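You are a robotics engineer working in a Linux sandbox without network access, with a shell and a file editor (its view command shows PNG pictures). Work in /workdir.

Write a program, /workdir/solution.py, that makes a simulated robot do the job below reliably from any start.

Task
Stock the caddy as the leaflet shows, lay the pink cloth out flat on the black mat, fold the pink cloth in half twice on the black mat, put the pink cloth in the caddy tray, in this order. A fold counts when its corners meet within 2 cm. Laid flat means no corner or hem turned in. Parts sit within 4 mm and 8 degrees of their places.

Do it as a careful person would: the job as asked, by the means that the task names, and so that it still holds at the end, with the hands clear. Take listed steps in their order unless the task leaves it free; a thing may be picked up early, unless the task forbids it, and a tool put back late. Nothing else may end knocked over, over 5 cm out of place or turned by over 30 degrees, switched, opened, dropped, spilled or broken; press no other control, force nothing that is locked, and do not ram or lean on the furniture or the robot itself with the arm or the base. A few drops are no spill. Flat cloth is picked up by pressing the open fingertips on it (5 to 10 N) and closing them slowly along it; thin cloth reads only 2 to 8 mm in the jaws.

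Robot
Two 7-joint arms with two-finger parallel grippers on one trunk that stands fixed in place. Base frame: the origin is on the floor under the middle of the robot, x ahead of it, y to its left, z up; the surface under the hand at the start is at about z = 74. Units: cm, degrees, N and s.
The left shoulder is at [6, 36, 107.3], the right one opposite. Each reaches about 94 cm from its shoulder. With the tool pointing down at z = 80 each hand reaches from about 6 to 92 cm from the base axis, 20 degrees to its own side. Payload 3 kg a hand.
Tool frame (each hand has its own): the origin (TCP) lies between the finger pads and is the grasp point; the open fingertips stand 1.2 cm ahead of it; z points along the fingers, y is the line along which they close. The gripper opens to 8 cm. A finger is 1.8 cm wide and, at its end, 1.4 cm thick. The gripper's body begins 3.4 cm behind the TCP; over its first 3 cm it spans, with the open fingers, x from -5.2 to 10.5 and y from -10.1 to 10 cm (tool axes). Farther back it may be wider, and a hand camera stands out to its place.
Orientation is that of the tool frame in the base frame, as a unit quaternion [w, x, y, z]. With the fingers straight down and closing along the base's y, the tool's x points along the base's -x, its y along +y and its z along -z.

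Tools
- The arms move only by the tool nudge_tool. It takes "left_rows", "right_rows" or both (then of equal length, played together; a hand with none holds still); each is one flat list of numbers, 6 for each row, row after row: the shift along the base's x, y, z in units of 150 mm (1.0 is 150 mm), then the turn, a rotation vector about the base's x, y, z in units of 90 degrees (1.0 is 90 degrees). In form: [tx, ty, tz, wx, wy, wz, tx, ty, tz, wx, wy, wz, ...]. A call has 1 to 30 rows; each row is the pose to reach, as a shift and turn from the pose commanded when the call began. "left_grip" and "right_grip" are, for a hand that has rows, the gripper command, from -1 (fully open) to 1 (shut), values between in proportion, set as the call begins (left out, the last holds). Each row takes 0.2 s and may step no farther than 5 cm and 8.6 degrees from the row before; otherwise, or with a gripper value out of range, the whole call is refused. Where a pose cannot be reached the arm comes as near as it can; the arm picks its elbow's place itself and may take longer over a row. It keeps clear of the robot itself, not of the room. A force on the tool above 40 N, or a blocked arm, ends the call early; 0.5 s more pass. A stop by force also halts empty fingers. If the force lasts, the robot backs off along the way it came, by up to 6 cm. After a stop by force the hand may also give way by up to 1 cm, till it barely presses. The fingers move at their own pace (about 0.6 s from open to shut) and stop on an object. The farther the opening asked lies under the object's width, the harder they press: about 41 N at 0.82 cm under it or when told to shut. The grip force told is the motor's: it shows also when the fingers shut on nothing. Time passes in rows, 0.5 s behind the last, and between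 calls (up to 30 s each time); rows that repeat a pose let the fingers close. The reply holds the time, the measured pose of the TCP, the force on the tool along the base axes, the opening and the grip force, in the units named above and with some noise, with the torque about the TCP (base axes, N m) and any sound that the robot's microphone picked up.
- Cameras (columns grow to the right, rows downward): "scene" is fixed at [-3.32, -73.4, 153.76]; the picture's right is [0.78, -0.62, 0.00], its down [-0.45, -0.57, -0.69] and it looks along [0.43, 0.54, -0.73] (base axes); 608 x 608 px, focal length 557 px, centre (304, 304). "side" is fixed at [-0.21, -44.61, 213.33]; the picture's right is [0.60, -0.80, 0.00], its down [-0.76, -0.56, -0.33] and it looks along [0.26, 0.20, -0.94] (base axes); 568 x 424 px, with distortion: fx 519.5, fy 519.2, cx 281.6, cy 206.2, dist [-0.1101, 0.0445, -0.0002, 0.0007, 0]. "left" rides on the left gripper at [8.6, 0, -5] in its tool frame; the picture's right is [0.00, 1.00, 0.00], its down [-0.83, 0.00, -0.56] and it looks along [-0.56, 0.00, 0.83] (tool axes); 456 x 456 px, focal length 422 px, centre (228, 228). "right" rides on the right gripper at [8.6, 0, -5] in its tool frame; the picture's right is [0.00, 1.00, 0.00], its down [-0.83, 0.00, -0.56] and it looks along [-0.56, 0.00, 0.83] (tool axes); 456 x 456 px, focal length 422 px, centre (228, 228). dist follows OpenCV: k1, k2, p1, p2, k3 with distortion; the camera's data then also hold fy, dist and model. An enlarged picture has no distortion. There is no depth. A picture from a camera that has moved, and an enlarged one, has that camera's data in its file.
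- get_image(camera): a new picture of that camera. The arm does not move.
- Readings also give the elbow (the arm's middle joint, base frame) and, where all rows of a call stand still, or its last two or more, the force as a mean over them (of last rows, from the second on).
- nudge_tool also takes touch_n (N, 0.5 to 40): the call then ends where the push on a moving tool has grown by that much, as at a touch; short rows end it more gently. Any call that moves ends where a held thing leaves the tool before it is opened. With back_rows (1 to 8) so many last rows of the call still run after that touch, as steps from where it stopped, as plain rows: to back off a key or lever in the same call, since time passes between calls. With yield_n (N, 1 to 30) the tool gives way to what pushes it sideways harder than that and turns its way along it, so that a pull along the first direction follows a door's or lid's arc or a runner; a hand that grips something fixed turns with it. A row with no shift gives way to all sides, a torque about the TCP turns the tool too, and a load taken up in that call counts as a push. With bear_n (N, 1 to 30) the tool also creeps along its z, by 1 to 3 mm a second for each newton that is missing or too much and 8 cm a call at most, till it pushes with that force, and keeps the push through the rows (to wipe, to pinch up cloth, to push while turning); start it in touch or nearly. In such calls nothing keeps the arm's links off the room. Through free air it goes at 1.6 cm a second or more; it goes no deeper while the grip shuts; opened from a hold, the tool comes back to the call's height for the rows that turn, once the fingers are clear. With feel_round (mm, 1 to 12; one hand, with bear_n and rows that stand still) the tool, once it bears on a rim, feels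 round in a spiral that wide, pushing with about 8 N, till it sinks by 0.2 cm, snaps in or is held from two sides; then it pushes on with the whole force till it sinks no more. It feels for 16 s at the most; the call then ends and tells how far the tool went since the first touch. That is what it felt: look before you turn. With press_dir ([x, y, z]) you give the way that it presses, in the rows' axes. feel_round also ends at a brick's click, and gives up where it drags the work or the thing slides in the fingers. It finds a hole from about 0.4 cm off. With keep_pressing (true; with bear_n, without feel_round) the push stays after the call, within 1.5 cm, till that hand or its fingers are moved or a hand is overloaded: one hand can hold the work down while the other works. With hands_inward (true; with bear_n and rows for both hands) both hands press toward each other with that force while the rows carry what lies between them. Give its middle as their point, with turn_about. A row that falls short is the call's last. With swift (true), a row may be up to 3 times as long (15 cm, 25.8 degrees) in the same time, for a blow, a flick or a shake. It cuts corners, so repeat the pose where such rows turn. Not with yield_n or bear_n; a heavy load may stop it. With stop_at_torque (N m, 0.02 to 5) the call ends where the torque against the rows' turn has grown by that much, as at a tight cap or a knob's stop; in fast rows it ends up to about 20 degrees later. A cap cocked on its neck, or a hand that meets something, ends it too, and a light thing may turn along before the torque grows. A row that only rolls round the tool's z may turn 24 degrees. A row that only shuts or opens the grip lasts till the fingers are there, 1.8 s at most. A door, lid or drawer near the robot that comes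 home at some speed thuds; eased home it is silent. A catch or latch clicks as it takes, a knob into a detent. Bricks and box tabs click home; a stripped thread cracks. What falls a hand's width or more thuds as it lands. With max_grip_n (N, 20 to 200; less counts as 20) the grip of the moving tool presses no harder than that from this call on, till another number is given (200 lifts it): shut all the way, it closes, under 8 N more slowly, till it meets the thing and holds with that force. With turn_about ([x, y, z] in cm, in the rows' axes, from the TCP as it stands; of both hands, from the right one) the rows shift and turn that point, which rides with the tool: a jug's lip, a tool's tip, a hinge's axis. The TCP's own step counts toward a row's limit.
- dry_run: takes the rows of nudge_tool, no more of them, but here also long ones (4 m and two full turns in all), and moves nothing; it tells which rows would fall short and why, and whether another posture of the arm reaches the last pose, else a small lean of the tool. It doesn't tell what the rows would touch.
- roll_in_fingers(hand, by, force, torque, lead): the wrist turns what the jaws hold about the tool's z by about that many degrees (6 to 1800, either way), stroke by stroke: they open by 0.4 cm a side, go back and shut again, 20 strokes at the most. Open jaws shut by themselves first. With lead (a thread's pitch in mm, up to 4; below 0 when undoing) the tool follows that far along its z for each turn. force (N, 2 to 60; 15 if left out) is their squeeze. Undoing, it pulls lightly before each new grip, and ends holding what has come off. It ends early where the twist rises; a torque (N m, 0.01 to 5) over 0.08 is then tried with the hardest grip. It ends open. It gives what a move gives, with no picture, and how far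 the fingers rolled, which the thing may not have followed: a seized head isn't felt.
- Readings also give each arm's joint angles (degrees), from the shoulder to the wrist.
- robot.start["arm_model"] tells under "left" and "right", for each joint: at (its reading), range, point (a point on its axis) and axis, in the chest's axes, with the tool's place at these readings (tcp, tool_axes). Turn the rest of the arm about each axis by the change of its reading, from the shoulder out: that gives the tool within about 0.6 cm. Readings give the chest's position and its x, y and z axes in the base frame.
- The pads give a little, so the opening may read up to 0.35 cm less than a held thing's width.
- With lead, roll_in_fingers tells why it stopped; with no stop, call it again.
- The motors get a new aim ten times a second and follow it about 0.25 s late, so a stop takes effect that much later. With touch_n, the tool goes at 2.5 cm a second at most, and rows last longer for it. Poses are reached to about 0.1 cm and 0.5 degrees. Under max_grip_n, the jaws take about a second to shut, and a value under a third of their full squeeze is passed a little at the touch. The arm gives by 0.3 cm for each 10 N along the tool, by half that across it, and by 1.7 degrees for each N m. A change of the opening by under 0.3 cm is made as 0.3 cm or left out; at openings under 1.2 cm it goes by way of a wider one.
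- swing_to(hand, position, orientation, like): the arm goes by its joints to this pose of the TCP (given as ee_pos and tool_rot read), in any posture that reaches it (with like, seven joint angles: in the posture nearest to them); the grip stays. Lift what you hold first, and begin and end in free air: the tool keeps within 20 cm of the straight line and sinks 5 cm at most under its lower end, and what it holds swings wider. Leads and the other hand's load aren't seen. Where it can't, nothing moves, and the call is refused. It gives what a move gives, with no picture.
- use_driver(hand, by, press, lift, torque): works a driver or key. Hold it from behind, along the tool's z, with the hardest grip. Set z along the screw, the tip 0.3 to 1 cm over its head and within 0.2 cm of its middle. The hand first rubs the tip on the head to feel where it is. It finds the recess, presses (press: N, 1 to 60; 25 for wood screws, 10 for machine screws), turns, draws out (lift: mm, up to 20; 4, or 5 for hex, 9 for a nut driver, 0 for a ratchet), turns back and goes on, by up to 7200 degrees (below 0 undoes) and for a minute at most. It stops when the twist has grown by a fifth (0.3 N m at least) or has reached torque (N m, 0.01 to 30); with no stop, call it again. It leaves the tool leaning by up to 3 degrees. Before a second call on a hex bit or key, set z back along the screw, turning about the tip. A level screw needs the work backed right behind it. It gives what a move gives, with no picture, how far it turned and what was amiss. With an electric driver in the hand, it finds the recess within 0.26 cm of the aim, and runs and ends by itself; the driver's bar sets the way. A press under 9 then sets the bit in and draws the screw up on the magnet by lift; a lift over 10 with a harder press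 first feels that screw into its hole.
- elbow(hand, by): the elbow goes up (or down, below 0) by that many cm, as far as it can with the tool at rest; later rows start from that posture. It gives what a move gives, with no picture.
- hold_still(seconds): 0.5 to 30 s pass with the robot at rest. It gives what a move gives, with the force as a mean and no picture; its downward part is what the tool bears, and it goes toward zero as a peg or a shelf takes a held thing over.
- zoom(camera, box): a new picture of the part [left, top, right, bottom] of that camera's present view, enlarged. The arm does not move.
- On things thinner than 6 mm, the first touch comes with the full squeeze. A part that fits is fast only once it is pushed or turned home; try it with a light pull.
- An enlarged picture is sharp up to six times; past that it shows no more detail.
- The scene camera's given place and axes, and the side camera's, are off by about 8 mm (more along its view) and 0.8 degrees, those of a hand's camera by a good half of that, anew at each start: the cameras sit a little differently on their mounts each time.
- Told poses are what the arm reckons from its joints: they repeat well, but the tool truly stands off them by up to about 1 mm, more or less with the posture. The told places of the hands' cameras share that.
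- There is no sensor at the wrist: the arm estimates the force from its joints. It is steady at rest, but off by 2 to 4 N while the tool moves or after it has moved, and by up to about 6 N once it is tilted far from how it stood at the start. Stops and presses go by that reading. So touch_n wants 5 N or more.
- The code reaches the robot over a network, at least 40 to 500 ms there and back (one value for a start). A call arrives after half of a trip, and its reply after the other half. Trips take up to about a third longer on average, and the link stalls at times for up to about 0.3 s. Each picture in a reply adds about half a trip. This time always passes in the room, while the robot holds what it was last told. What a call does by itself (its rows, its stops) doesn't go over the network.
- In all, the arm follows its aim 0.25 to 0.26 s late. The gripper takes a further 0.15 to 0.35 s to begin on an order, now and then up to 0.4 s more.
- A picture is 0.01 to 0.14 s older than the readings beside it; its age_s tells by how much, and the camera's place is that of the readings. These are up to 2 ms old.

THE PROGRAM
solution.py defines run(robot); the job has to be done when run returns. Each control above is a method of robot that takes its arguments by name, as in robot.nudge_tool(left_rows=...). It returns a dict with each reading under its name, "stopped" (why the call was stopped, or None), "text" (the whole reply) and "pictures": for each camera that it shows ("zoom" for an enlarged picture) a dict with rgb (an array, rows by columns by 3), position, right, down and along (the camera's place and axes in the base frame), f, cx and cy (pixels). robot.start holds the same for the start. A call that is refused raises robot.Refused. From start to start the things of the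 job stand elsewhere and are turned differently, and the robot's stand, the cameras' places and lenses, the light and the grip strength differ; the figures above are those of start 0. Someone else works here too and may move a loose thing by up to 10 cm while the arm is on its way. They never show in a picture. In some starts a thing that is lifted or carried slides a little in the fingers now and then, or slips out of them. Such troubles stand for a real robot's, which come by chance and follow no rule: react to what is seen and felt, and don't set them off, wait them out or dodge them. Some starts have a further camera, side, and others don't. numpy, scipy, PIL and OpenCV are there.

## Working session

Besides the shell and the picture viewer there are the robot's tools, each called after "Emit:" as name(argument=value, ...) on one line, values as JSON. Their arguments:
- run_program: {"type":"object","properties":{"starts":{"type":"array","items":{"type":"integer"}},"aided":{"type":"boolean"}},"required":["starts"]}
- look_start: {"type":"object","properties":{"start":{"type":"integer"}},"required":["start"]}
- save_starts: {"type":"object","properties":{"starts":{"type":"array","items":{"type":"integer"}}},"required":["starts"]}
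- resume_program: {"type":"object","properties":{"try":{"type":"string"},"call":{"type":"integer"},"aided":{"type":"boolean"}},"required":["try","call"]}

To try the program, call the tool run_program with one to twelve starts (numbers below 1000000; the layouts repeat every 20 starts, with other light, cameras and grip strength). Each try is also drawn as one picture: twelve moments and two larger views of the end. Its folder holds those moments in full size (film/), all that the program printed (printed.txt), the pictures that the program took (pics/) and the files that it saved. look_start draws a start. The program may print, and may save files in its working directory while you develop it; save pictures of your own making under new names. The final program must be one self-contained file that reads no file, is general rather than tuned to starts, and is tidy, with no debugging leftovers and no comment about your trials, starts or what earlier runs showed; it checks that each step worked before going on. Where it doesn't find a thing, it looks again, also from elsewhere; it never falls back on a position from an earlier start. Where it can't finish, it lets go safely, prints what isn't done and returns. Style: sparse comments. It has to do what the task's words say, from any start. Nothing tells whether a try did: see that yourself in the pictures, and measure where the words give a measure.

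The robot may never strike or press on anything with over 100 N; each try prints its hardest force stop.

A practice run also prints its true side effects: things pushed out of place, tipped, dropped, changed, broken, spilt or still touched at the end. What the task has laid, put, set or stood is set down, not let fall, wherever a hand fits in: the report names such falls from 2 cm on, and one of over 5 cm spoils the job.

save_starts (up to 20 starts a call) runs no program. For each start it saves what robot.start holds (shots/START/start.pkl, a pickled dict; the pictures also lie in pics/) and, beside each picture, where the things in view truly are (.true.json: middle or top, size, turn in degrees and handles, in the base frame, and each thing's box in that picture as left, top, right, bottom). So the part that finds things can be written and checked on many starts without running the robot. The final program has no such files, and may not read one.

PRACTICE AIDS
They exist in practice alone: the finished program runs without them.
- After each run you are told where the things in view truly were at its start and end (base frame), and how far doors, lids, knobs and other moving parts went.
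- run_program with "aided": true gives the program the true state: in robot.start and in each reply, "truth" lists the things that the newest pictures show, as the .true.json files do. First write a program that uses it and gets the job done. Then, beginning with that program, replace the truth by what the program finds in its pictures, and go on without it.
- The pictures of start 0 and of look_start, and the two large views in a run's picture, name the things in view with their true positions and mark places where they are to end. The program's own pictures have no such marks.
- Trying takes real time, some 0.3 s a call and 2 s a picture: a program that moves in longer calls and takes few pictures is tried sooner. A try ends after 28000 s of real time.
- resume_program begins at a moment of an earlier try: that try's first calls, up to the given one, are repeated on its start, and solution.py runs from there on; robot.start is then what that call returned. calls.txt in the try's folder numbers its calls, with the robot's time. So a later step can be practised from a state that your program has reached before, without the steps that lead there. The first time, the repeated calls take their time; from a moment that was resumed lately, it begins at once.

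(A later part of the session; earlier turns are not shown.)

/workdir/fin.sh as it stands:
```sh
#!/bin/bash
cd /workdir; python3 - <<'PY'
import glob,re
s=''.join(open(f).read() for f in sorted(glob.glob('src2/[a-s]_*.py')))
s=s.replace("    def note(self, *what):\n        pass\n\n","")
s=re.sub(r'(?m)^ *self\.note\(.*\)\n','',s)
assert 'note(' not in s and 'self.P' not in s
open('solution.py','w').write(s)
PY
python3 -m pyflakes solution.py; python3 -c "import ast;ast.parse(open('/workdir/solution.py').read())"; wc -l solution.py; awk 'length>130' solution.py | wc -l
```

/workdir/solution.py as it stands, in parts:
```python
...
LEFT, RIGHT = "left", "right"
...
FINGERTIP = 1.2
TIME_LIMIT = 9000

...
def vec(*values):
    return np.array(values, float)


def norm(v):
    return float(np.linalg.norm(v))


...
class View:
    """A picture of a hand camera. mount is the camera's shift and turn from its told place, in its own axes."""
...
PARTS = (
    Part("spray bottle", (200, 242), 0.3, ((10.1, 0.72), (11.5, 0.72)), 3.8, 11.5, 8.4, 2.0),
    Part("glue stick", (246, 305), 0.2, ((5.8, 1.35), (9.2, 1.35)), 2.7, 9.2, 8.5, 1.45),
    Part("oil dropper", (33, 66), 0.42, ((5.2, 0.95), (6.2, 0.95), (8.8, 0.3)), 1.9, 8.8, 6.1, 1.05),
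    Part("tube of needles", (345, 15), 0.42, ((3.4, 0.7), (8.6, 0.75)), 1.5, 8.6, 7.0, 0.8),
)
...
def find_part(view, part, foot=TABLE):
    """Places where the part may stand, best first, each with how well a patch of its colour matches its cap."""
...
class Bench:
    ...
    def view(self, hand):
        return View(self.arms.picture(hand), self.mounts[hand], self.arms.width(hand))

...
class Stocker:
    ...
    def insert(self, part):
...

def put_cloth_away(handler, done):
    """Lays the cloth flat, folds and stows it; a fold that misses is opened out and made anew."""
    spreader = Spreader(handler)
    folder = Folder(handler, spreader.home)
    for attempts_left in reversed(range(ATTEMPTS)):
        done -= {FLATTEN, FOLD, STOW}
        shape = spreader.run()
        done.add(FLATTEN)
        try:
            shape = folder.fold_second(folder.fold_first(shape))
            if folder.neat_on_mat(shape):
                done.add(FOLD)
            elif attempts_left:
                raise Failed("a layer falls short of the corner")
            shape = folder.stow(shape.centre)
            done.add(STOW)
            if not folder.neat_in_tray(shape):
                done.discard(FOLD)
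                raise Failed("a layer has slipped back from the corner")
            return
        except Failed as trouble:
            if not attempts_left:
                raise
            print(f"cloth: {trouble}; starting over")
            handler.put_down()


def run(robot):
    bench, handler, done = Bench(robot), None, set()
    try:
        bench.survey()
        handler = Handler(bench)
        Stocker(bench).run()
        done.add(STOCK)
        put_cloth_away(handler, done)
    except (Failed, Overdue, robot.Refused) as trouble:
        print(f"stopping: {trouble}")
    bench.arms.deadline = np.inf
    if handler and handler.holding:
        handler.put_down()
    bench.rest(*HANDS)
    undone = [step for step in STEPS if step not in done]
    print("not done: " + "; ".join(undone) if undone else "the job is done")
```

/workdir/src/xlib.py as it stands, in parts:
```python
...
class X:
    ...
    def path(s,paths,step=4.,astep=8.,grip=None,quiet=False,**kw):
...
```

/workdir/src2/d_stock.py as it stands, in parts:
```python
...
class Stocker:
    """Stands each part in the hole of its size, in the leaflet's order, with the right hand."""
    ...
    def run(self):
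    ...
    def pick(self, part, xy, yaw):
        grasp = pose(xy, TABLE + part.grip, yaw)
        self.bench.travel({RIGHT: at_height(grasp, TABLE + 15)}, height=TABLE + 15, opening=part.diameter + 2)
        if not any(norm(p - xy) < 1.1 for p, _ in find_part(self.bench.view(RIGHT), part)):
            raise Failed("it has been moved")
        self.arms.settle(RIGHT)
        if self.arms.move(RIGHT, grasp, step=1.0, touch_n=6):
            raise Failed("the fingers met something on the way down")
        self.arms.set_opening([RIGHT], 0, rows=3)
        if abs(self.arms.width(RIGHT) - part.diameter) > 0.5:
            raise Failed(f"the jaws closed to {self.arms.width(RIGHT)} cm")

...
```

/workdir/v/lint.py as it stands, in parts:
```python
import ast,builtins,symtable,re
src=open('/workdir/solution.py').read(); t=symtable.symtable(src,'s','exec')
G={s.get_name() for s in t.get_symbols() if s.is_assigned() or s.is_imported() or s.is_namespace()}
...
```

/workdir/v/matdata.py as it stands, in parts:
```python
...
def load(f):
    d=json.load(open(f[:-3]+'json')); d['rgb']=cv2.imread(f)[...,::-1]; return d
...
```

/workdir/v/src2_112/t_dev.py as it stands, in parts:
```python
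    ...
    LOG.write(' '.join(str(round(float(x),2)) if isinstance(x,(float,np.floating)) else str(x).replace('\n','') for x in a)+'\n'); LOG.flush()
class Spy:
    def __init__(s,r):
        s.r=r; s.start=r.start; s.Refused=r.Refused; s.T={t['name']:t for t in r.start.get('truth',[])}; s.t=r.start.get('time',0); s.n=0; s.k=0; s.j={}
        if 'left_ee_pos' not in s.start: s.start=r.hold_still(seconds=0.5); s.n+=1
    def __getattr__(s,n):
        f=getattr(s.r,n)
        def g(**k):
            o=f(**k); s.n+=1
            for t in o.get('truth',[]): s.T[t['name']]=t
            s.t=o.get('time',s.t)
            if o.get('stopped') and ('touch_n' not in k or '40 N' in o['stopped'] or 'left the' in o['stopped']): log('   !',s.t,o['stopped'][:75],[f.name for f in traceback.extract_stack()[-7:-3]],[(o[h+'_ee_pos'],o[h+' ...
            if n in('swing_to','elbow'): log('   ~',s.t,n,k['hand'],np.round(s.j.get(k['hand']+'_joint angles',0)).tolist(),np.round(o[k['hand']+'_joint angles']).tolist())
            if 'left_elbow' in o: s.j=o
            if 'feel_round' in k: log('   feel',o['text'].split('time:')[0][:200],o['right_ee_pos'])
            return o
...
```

Emit:
resume_program(try="114_start210", call=129)

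```text
start 210: the program ran to its end; ended at 444 s after 141 calls; force stops 0; side effects: none; picture: runs/115_start210/film.png
truly, at the start (base frame, cm): spray bottle middle [36.8, -38.4, 79.7], turned -31.0 degrees; glue stick middle [33.4, -16.0, 78.6], turned -82.0 degrees; oil dropper middle [40.1, -32.5, 78.4], turned -73.0 degrees; tube of nozzle needles middle [36.8, -21.7, 78.3], turned -88.0 degrees; pink cloth middle [57.5, 40.9, 75.9], its own corners [[47.0, 41.1, 74.5], [58.0, 39.6, 74.1], [65.2, 49.6, 74.1], [53.8, 34.7, 74.1]], 20% lying open; black mat top [53.2, 7.0, 74.3], turned -90.0 degrees; caddy tray top [54.7, -29.5, 74.7], turned -90.0 degrees; cleaning caddy middle [54.7, -26.8, 75.6], turned -90.0 degrees; leaflet middle [85.0, 2.3, 87.3], turned -98.0 degrees
truly, at the end (base frame, cm): spray bottle middle [61.6, -17.0, 80.4], turned -28.0 degrees; glue stick middle [56.2, -17.1, 79.3], turned 144.0 degrees; oil dropper middle [51.7, -17.1, 79.1], turned -58.0 degrees; tube of nozzle needles middle [47.2, -16.9, 78.0], turned 175.0 degrees; pink cloth middle [57.5, 40.9, 75.9], its own corners [[47.0, 41.1, 74.5], [58.0, 39.6, 74.1], [65.2, 49.6, 74.1], [53.8, 34.7, 74.1]], 20% lying open; black mat top [53.2, 7.0, 74.3], turned -90.0 degrees; caddy tray top [54.7, -29.5, 74.7], turned -90.0 degrees; cleaning caddy middle [54.7, -26.8, 75.6], turned -90.0 degrees
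tube of needles: it has been moved
swing_to 302.4 None [36.18, -27.1, 95.98] 3.98
swing_to 316.0 None [55.99, 1.95, 97.96] 1.3
nudge_tool 321.5 stopped in row 12 (right hand): the force on the tool change [56.03, 1.95, 80.11] 1.3
swing_to 331.0 None [42.03, -46.02, 110.01] 3.98
tube of needles: it has been moved
tube of needles: it has been moved
swing_to 391.1 None [42.04, -46.0, 110.0] 7.99
stopping: time is up
not done: stock the caddy; lay the cloth flat on the mat; fold the cloth twice, corner on corner; put the cloth in the tray
```

```bash
cd /workdir && cp v/final_115.txt solution.py
```

```text
(no output)
```

```bash
cd /workdir && timeout 20 python3 -c "
from PIL import Image, ImageDraw
import glob
fs=sorted(glob.glob('runs/115_start210/pics/*_right.png'),key=lambda f:int(f.split('/')[-1].split('_')[0]))
fs=fs[-21:]
W=Image.new('RGB',(7*280,3*280))
for i,f in enumerate(fs):
    im=Image.open(f).resize((280,280)); ImageDraw.Draw(im).text((3,3),f.split('/')[-1][:3],fill=(255,255,0)); W.paste(im,((i%7)*280,(i//7)*280))
W.save('v/m210.png')
"; tail -42 runs/115_start210/calls.txt | tr '\n' ';'
cat > v/tn.py <<'E'
import sys,json,glob,numpy as np
from PIL import Image
sys.path.insert(0,'.')
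import solution as S
fs=sorted(glob.glob('runs/115_start210/pics/*_right.png'),key=lambda f:int(f.split('/')[-1].split('_')[0]))[-21:]
for f in fs:
    p=json.load(open(f[:-4]+'.json')); p['rgb']=np.array(Image.open(f)); v=S.View(p,np.zeros(6))
    print(f[-13:-10],v.place.round(1),[(x.round(1).tolist(),round(m,2)) for x,m in S.find_part(v,S.PARTS[3])][:3])
E
timeout 30 python3 v/tn.py
```

```text
229 375.2 s get_image;230 376.8 s nudge_tool;231 377.0 s get_image;232 381.1 s nudge_tool;233 381.3 s get_image;234 383.2 s nudge_tool;235 383.3 s get_image;236 385.1 s nudge_tool;237 385.3 s get_image;238 386.5 s nudge_tool;239 389.8 s nudge_tool;240 391.1 s swing_to;241 392.0 s nudge_tool;242 393.9 s nudge_tool;243 394.1 s get_image;244 397.8 s nudge_tool;245 397.9 s get_image;246 402.4 s nudge_tool;247 402.5 s get_image;248 404.3 s nudge_tool;249 404.5 s get_image;250 408.1 s nudge_tool;251 408.2 s get_image;252 410.8 s nudge_tool;253 411.0 s get_image;254 416.6 s nudge_tool;255 416.8 s get_image;256 419.6 s nudge_tool;257 419.8 s get_image;258 421.5 s nudge_tool;259 421.7 s get_image;260 426.1 s nudge_tool;261 426.3 s get_image;262 428.9 s nudge_tool;263 429.1 s get_image;264 430.9 s nudge_tool;265 431.0 s get_image;266 432.3 s nudge_tool;267 436.1 s nudge_tool;268 437.6 s nudge_tool;269 441.3 s nudge_tool;270 444.1 s nudge_tool;257 [ 42.8 -48.5 118.1] [([45.1, -38.9], np.float64(0.17))]
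259 [ 42.8  -4.7 118.1] [([56.5, 2.3], np.float64(0.89)), ([46.6, -15.7], np.float64(0.18)), ([45.1, -18.9], np.float64(0.16))]
261 [ 57.    2.1 106.1] [([56.9, 2.3], np.float64(0.96)), ([77.4, 7.6], np.float64(0.18))]
264 [ 59.8 -50.5 118.1] [([47.2, -35.7], np.float64(0.14))]
266 [ 56.6  -6.5 117.7] [([56.9, 2.3], np.float64(0.87))]
268 [ 57.    2.4 106.1] [([56.9, 2.3], np.float64(0.95)), ([77.6, 7.6], np.float64(0.19))]
270 [ 47.3 -16.9 102.4] [([45.9, -20.6], np.float64(0.4))]
272 [ 56.    2.1 103.8] [([56.7, 2.2], np.float64(0.96))]
274 [48.3  2.1 94.1] [([57.8, 2.2], np.float64(0.52)), ([55.4, 2.2], np.float64(0.32))]
281 [ 48.8 -26.6 128.1] [([45.7, -21.8], np.float64(0.46)), ([45.7, -35.7], np.float64(0.43)), ([45.5, -32.2], np.float64(0.26))]
283 [ 56.1   2.  106.1] [([56.8, 2.3], np.float64(0.95))]
285 [ 38.7 -26.7 118.2] [([44.6, -21.7], np.float64(0.34)), ([44.7, -36.3], np.float64(0.27))]
287 [ 42.8 -48.7 118.1] [([45.2, -39.1], np.float64(0.2))]
289 [ 42.8  -4.8 118.2] [([56.5, 2.2], np.float64(0.91)), ([45.1, -19.3], np.float64(0.3)), ([46.7, -15.7], np.float64(0.15))]
291 [ 57.    2.1 106.2] [([56.9, 2.3], np.float64(0.95)), ([77.6, 7.6], np.float64(0.2))]
294 [ 59.8 -50.6 118.2] [([47.3, -35.2], np.float64(0.16))]
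296 [ 56.6  -6.4 117.8] [([56.9, 2.4], np.float64(0.85))]
298 [ 57.    2.3 106.2] [([56.9, 2.3], np.float64(0.97)), ([77.6, 7.7], np.float64(0.21))]
300 [ 47.2 -16.9 102.5] [([45.8, -21.6], np.float64(0.19))]
302 [ 56.1   1.9 103.8] [([56.8, 2.3], np.float64(0.96))]
304 [48.4  2.  94.2] [([56.9, 2.2], np.float64(0.9))]
```

View /workdir/v/m210.png

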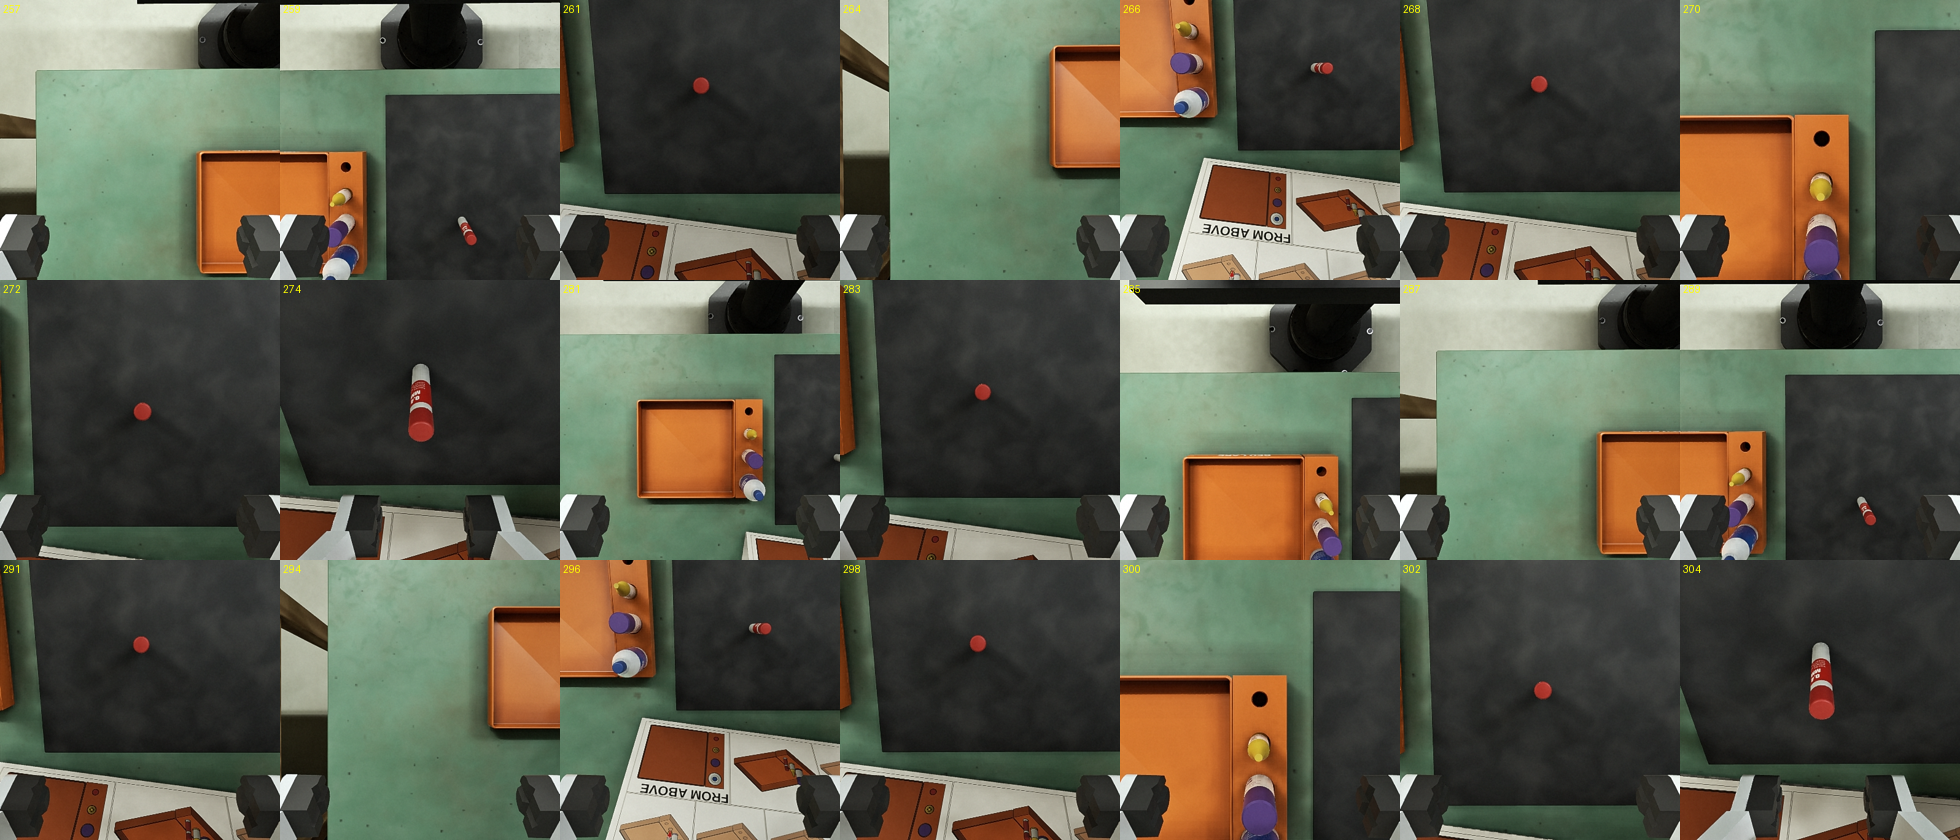

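```bash
cd /workdir && python3 - <<'E'
def sub(f,a,b):
    s=open('src2/'+f).read(); assert s.count(a)==1,(f,a,s.count(a)); open('src2/'+f,'w').write(s.replace(a,b))
sub('d_stock.py','''        if not any(norm(p - xy) < 1.1 for p, _ in find_part(self.bench.view(RIGHT), part)):
''','''        patches = [p for p, _ in find_part(self.bench.view(RIGHT), part) if norm(p - xy) < 2.5]
        if not patches or min(norm(p - xy) for p in patches + [np.mean(patches, 0)]) > 1.1:
''')
E
./fin.sh 2>/dev/null; timeout 20 python3 v/lint.py | grep -v "unused local"; cp solution.py v/final_116.txt; python3 - <<'E'
s=open('/workdir/solution.py').read()
s=s.replace("        put_cloth_away(handler, done)\n","").replace("TIME_LIMIT = 9000","TIME_LIMIT = 470")
s=s.replace("        Stocker(bench).run()\n","        st = Stocker(bench); st.waiting = [PARTS[1], PARTS[3]]; st.places = {PARTS[0]: vec(61.6, -17), PARTS[2]: vec(51.7, -17)}; st.stood_up[PARTS[1]] = vec(62, 5)\n        st.run()\n")
s=s.replace("def run(robot):\n","def run(robot):\n    robot = Spy(robot)\n")
s+='''
class Spy:
    def __init__(s, r):
        s.r = r; s.Refused = r.Refused; s.start = r.hold_still(seconds=0.5)
    def __getattr__(s, n):
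        return getattr(s.r, n)
'''
open('/workdir/solution.py','w').write(s)
E
timeout 20 python3 -c "import solution"
```

```text
1509 solution.py
0
```

Emit:
resume_program(try="114_start210", call=129)

```text
start 210: the program ran to its end; ended at 368 s after 89 calls; force stops 0; side effects: none; picture: runs/116_start210/film.png
truly, at the start (base frame, cm): spray bottle middle [36.8, -38.4, 79.7], turned -31.0 degrees; glue stick middle [33.4, -16.0, 78.6], turned -82.0 degrees; oil dropper middle [40.1, -32.5, 78.4], turned -73.0 degrees; tube of nozzle needles middle [36.8, -21.7, 78.3], turned -88.0 degrees; pink cloth middle [57.5, 40.9, 75.9], its own corners [[47.0, 41.1, 74.5], [58.0, 39.6, 74.1], [65.2, 49.6, 74.1], [53.8, 34.7, 74.1]], 20% lying open; black mat top [53.2, 7.0, 74.3], turned -90.0 degrees; caddy tray top [54.7, -29.5, 74.7], turned -90.0 degrees; cleaning caddy middle [54.7, -26.8, 75.6], turned -90.0 degrees; leaflet middle [85.0, 2.3, 87.3], turned -98.0 degrees
truly, at the end (base frame, cm): spray bottle middle [61.6, -17.0, 80.4], turned -28.0 degrees; glue stick middle [56.2, -17.1, 79.3], turned 144.0 degrees; oil dropper middle [51.7, -17.1, 79.1], turned -58.0 degrees; tube of nozzle needles middle [47.2, -17.0, 79.0], turned 135.0 degrees; pink cloth middle [57.5, 40.9, 75.9], its own corners [[47.0, 41.1, 74.5], [58.0, 39.6, 74.1], [65.2, 49.6, 74.1], [53.8, 34.7, 74.1]], 20% lying open; black mat top [53.2, 7.0, 74.3], turned -90.0 degrees; caddy tray top [54.7, -29.5, 74.7], turned -90.0 degrees; cleaning caddy middle [54.7, -26.8, 75.6], turned -90.0 degrees
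tube of needles: it has been moved
not done: lay the cloth flat on the mat; fold the cloth twice, corner on corner; put the cloth in the tray
```

```bash
cd /workdir && cp v/final_116.txt solution.py && diff v/final_112.txt solution.py | grep -v '^[0-9-]' | cut -c1-150 | grep -vE '^> +(grasp|self.arms|upright|mat|regions|cap,|scores|radius|outside|along)' | head -150
```

```text
> from itertools import islice
> TIME_LIMIT = 9000
> class Overdue(Exception):
>     """The robot has worked for longer than TIME_LIMIT seconds."""
> 
> 
<         self.reading = robot.start
>         self.reading, self.deadline = robot.start, TIME_LIMIT
>         if self.reading.get("time", 0) > self.deadline:
>             self.deadline = np.inf
>             raise Overdue("time is up")
>         """Goes by the joints, in the posture nearest to these. Returns whether the arm could."""
<             self.aim[hand] = self.measured(hand, p[3])
>             return False
>         self.aim[hand] = self.measured(hand, p[3])
>         return not self.reading["stopped"]
> def find_lying(view, part):
>     """The middle of the part and the bearing of its cap, if it lies on its side under the camera."""
>     plan, level, collar = Plan(view.place[:2], 14, 0.2), TABLE + part.diameter / 2, part.cap[0][0]
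>     ground = view.table_mask() | view.dark_mask() | view.hue_mask(8, 42, 0.5) | ~view.clear
>     colour = view.sample(part_mask(view, part), plan.xy, level)
>     thing = np.maximum(colour, view.sample(~ground, plan.xy, level))
>     offsets, turns, scores = Plan((0, 0), 7, plan.cell).xy, np.arange(0, 360, 6), []
>     for turn in turns:
>     turn, row, column = np.unravel_index(scores.argmax(), scores.shape)
>     return (plan.xy[row, column], float(turns[turn])) if scores.max() > 1.3 else None
> 
> 
> # How far from its foot a lying part is taken.
> WAIST = 5.6
<         self.places, self.holes = {}, {}
>         self.places, self.holes, self.stood_up = {}, {}, {}
>         self.waiting, self.put_off = list(PARTS), set()
<         for part in PARTS:
<             for _ in range(6):
<                 try:
>         tries = dict.fromkeys(PARTS, 0)
>         while self.waiting:
>             part = self.waiting[0]
>             try:
>                 if tries[part] == 0 or self.see_to_fallen(part):
<                     break
<                 except Failed as trouble:
<                     print(f"{part.name}: {trouble}; trying again")
<                     self.arms.set_opening([RIGHT], min(8, part.diameter + 2), rows=2)
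<                     self.overview()
<             else:
<                 raise Failed(f"the {part.name} is not in the caddy")
>                     self.waiting.remove(part)
>             except Failed as trouble:
>                 tries[part] += 1
>                 print(f"{part.name}: {trouble}")
>                 self.bench.rest(RIGHT)
>                 if tries[part] == 7:
>                     raise Failed(f"the {part.name} is not in the caddy")
>                 self.overview()
>         if part in self.stood_up:
>             yield self.stood_up[part]
<         """Where the part stands, seen from straight above, and the yaw to take it with."""
>         """Where the part stands, seen from as straight above as the arm reaches, and the yaw to take it with."""
<             for _ in range(3):
>             for aslant in (1.2, 1.2, 10):
<                 if norm(xy - view.place[:2]) < 1.2:
>                 if norm(xy - view.place[:2]) < aslant:
<         if not any(norm(p - xy) < 1.1 for p, _ in find_part(self.bench.view(RIGHT), part)):
>         patches = [p for p, _ in find_part(self.bench.view(RIGHT), part) if norm(p - xy) < 2.5]
>         if not patches or min(norm(p - xy) for p in patches + [np.mean(patches, 0)]) > 1.1:
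>     def lying(self, part):
>         """The middle of the part and the bearing of its cap, if two views agree that it lies on its side."""
>         for xy in self.loose(self.last_overview, part)[:3] or islice(self.candidates(part), 3):
>             first = find_lying(self.look_down(xy, TABLE + 9), part)
>             second = first and find_lying(self.look_down(first[0], TABLE + 5), part)
>             if second and norm(first[0] - second[0]) < 1 and abs(wrap(first[1] - second[1])) < 15:
>                 return second
>         return None
> 
>     def see_to_fallen(self, part):
>         """Stands the part up if it has fallen. Returns False if the parts that stand around it have to go first."""
>         found = self.lying(part)
>         if not found:
>             return True
>         in_the_way = [other for xy, other in self.neighbours(part) if other in self.waiting and norm(xy - found[0]) < 16]
>         if in_the_way and part not in self.put_off:
>             self.put_off.add(part)
>             self.waiting.remove(part)
>             self.waiting.insert(max(map(self.waiting.index, in_the_way)) + 1, part)
>             return False
>         self.stand_up(part, *found)
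>         self.overview()
>         return True
> 
>     def stand_up(self, part, middle, turn):
>         """Takes the lying part crosswise, tips the hand by a quarter turn and sets the part on the mat."""
>         if not self.arms.swing(RIGHT, at_height(grasp, TABLE + 22), REST_JOINTS):
>             raise Failed("it lies out of reach")
>         if self.arms.move(RIGHT, grasp, step=0.4, touch_n=6):
>         if abs(self.arms.width(RIGHT) - part.diameter) > 0.5:
>             raise Failed(f"the jaws closed to {self.arms.width(RIGHT)} cm")
>         self.check_hold(part)
>         spot = self.stood_up[part] = mat.point(np.clip(56 - mat.centre[0], -11, 4), -5)
>         if upright is None:
>             raise Failed("the hand could not be tipped")
>         self.check_hold(part)
>         if self.arms.move(RIGHT, at_height(upright, MAT_TOP + WAIST - 1), step=0.2, touch_n=5):
>         back = shifted(self.arms.aim[RIGHT], *-6 * attitude(upright).apply([0, 0, 1]))
> 
>         self.bench.rest(*HANDS)
< ATTEMPTS = 7
> ATTEMPTS = 10
<     except (Failed, robot.Refused) as trouble:
>     except (Failed, Overdue, robot.Refused) as trouble:
<         if handler:
<             handler.put_down()
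>     bench.arms.deadline = np.inf
>     if handler and handler.holding:
>         handler.put_down()
```

```bash
cd /workdir && cmp solution.py v/final_116.txt && grep -nE "TIME_LIMIT =|ATTEMPTS =|put_cloth_away|Spy|open\(|truth|note\(" solution.py; timeout 20 python3 -c "import solution; print('imports', callable(solution.run))"; tail -20 solution.py
```

```text
19:TIME_LIMIT = 9000
1462:ATTEMPTS = 10
1467:def put_cloth_away(handler, done):
1501:        put_cloth_away(handler, done)
imports True
            print(f"cloth: {trouble}; starting over")
            handler.put_down()


def run(robot):
    bench, handler, done = Bench(robot), None, set()
    try:
        bench.survey()
        handler = Handler(bench)
        Stocker(bench).run()
        done.add(STOCK)
        put_cloth_away(handler, done)
    except (Failed, Overdue, robot.Refused) as trouble:
        print(f"stopping: {trouble}")
    bench.arms.deadline = np.inf
    if handler and handler.holding:
        handler.put_down()
    bench.rest(*HANDS)
    undone = [step for step in STEPS if step not in done]
    print("not done: " + "; ".join(undone) if undone else "the job is done")
```

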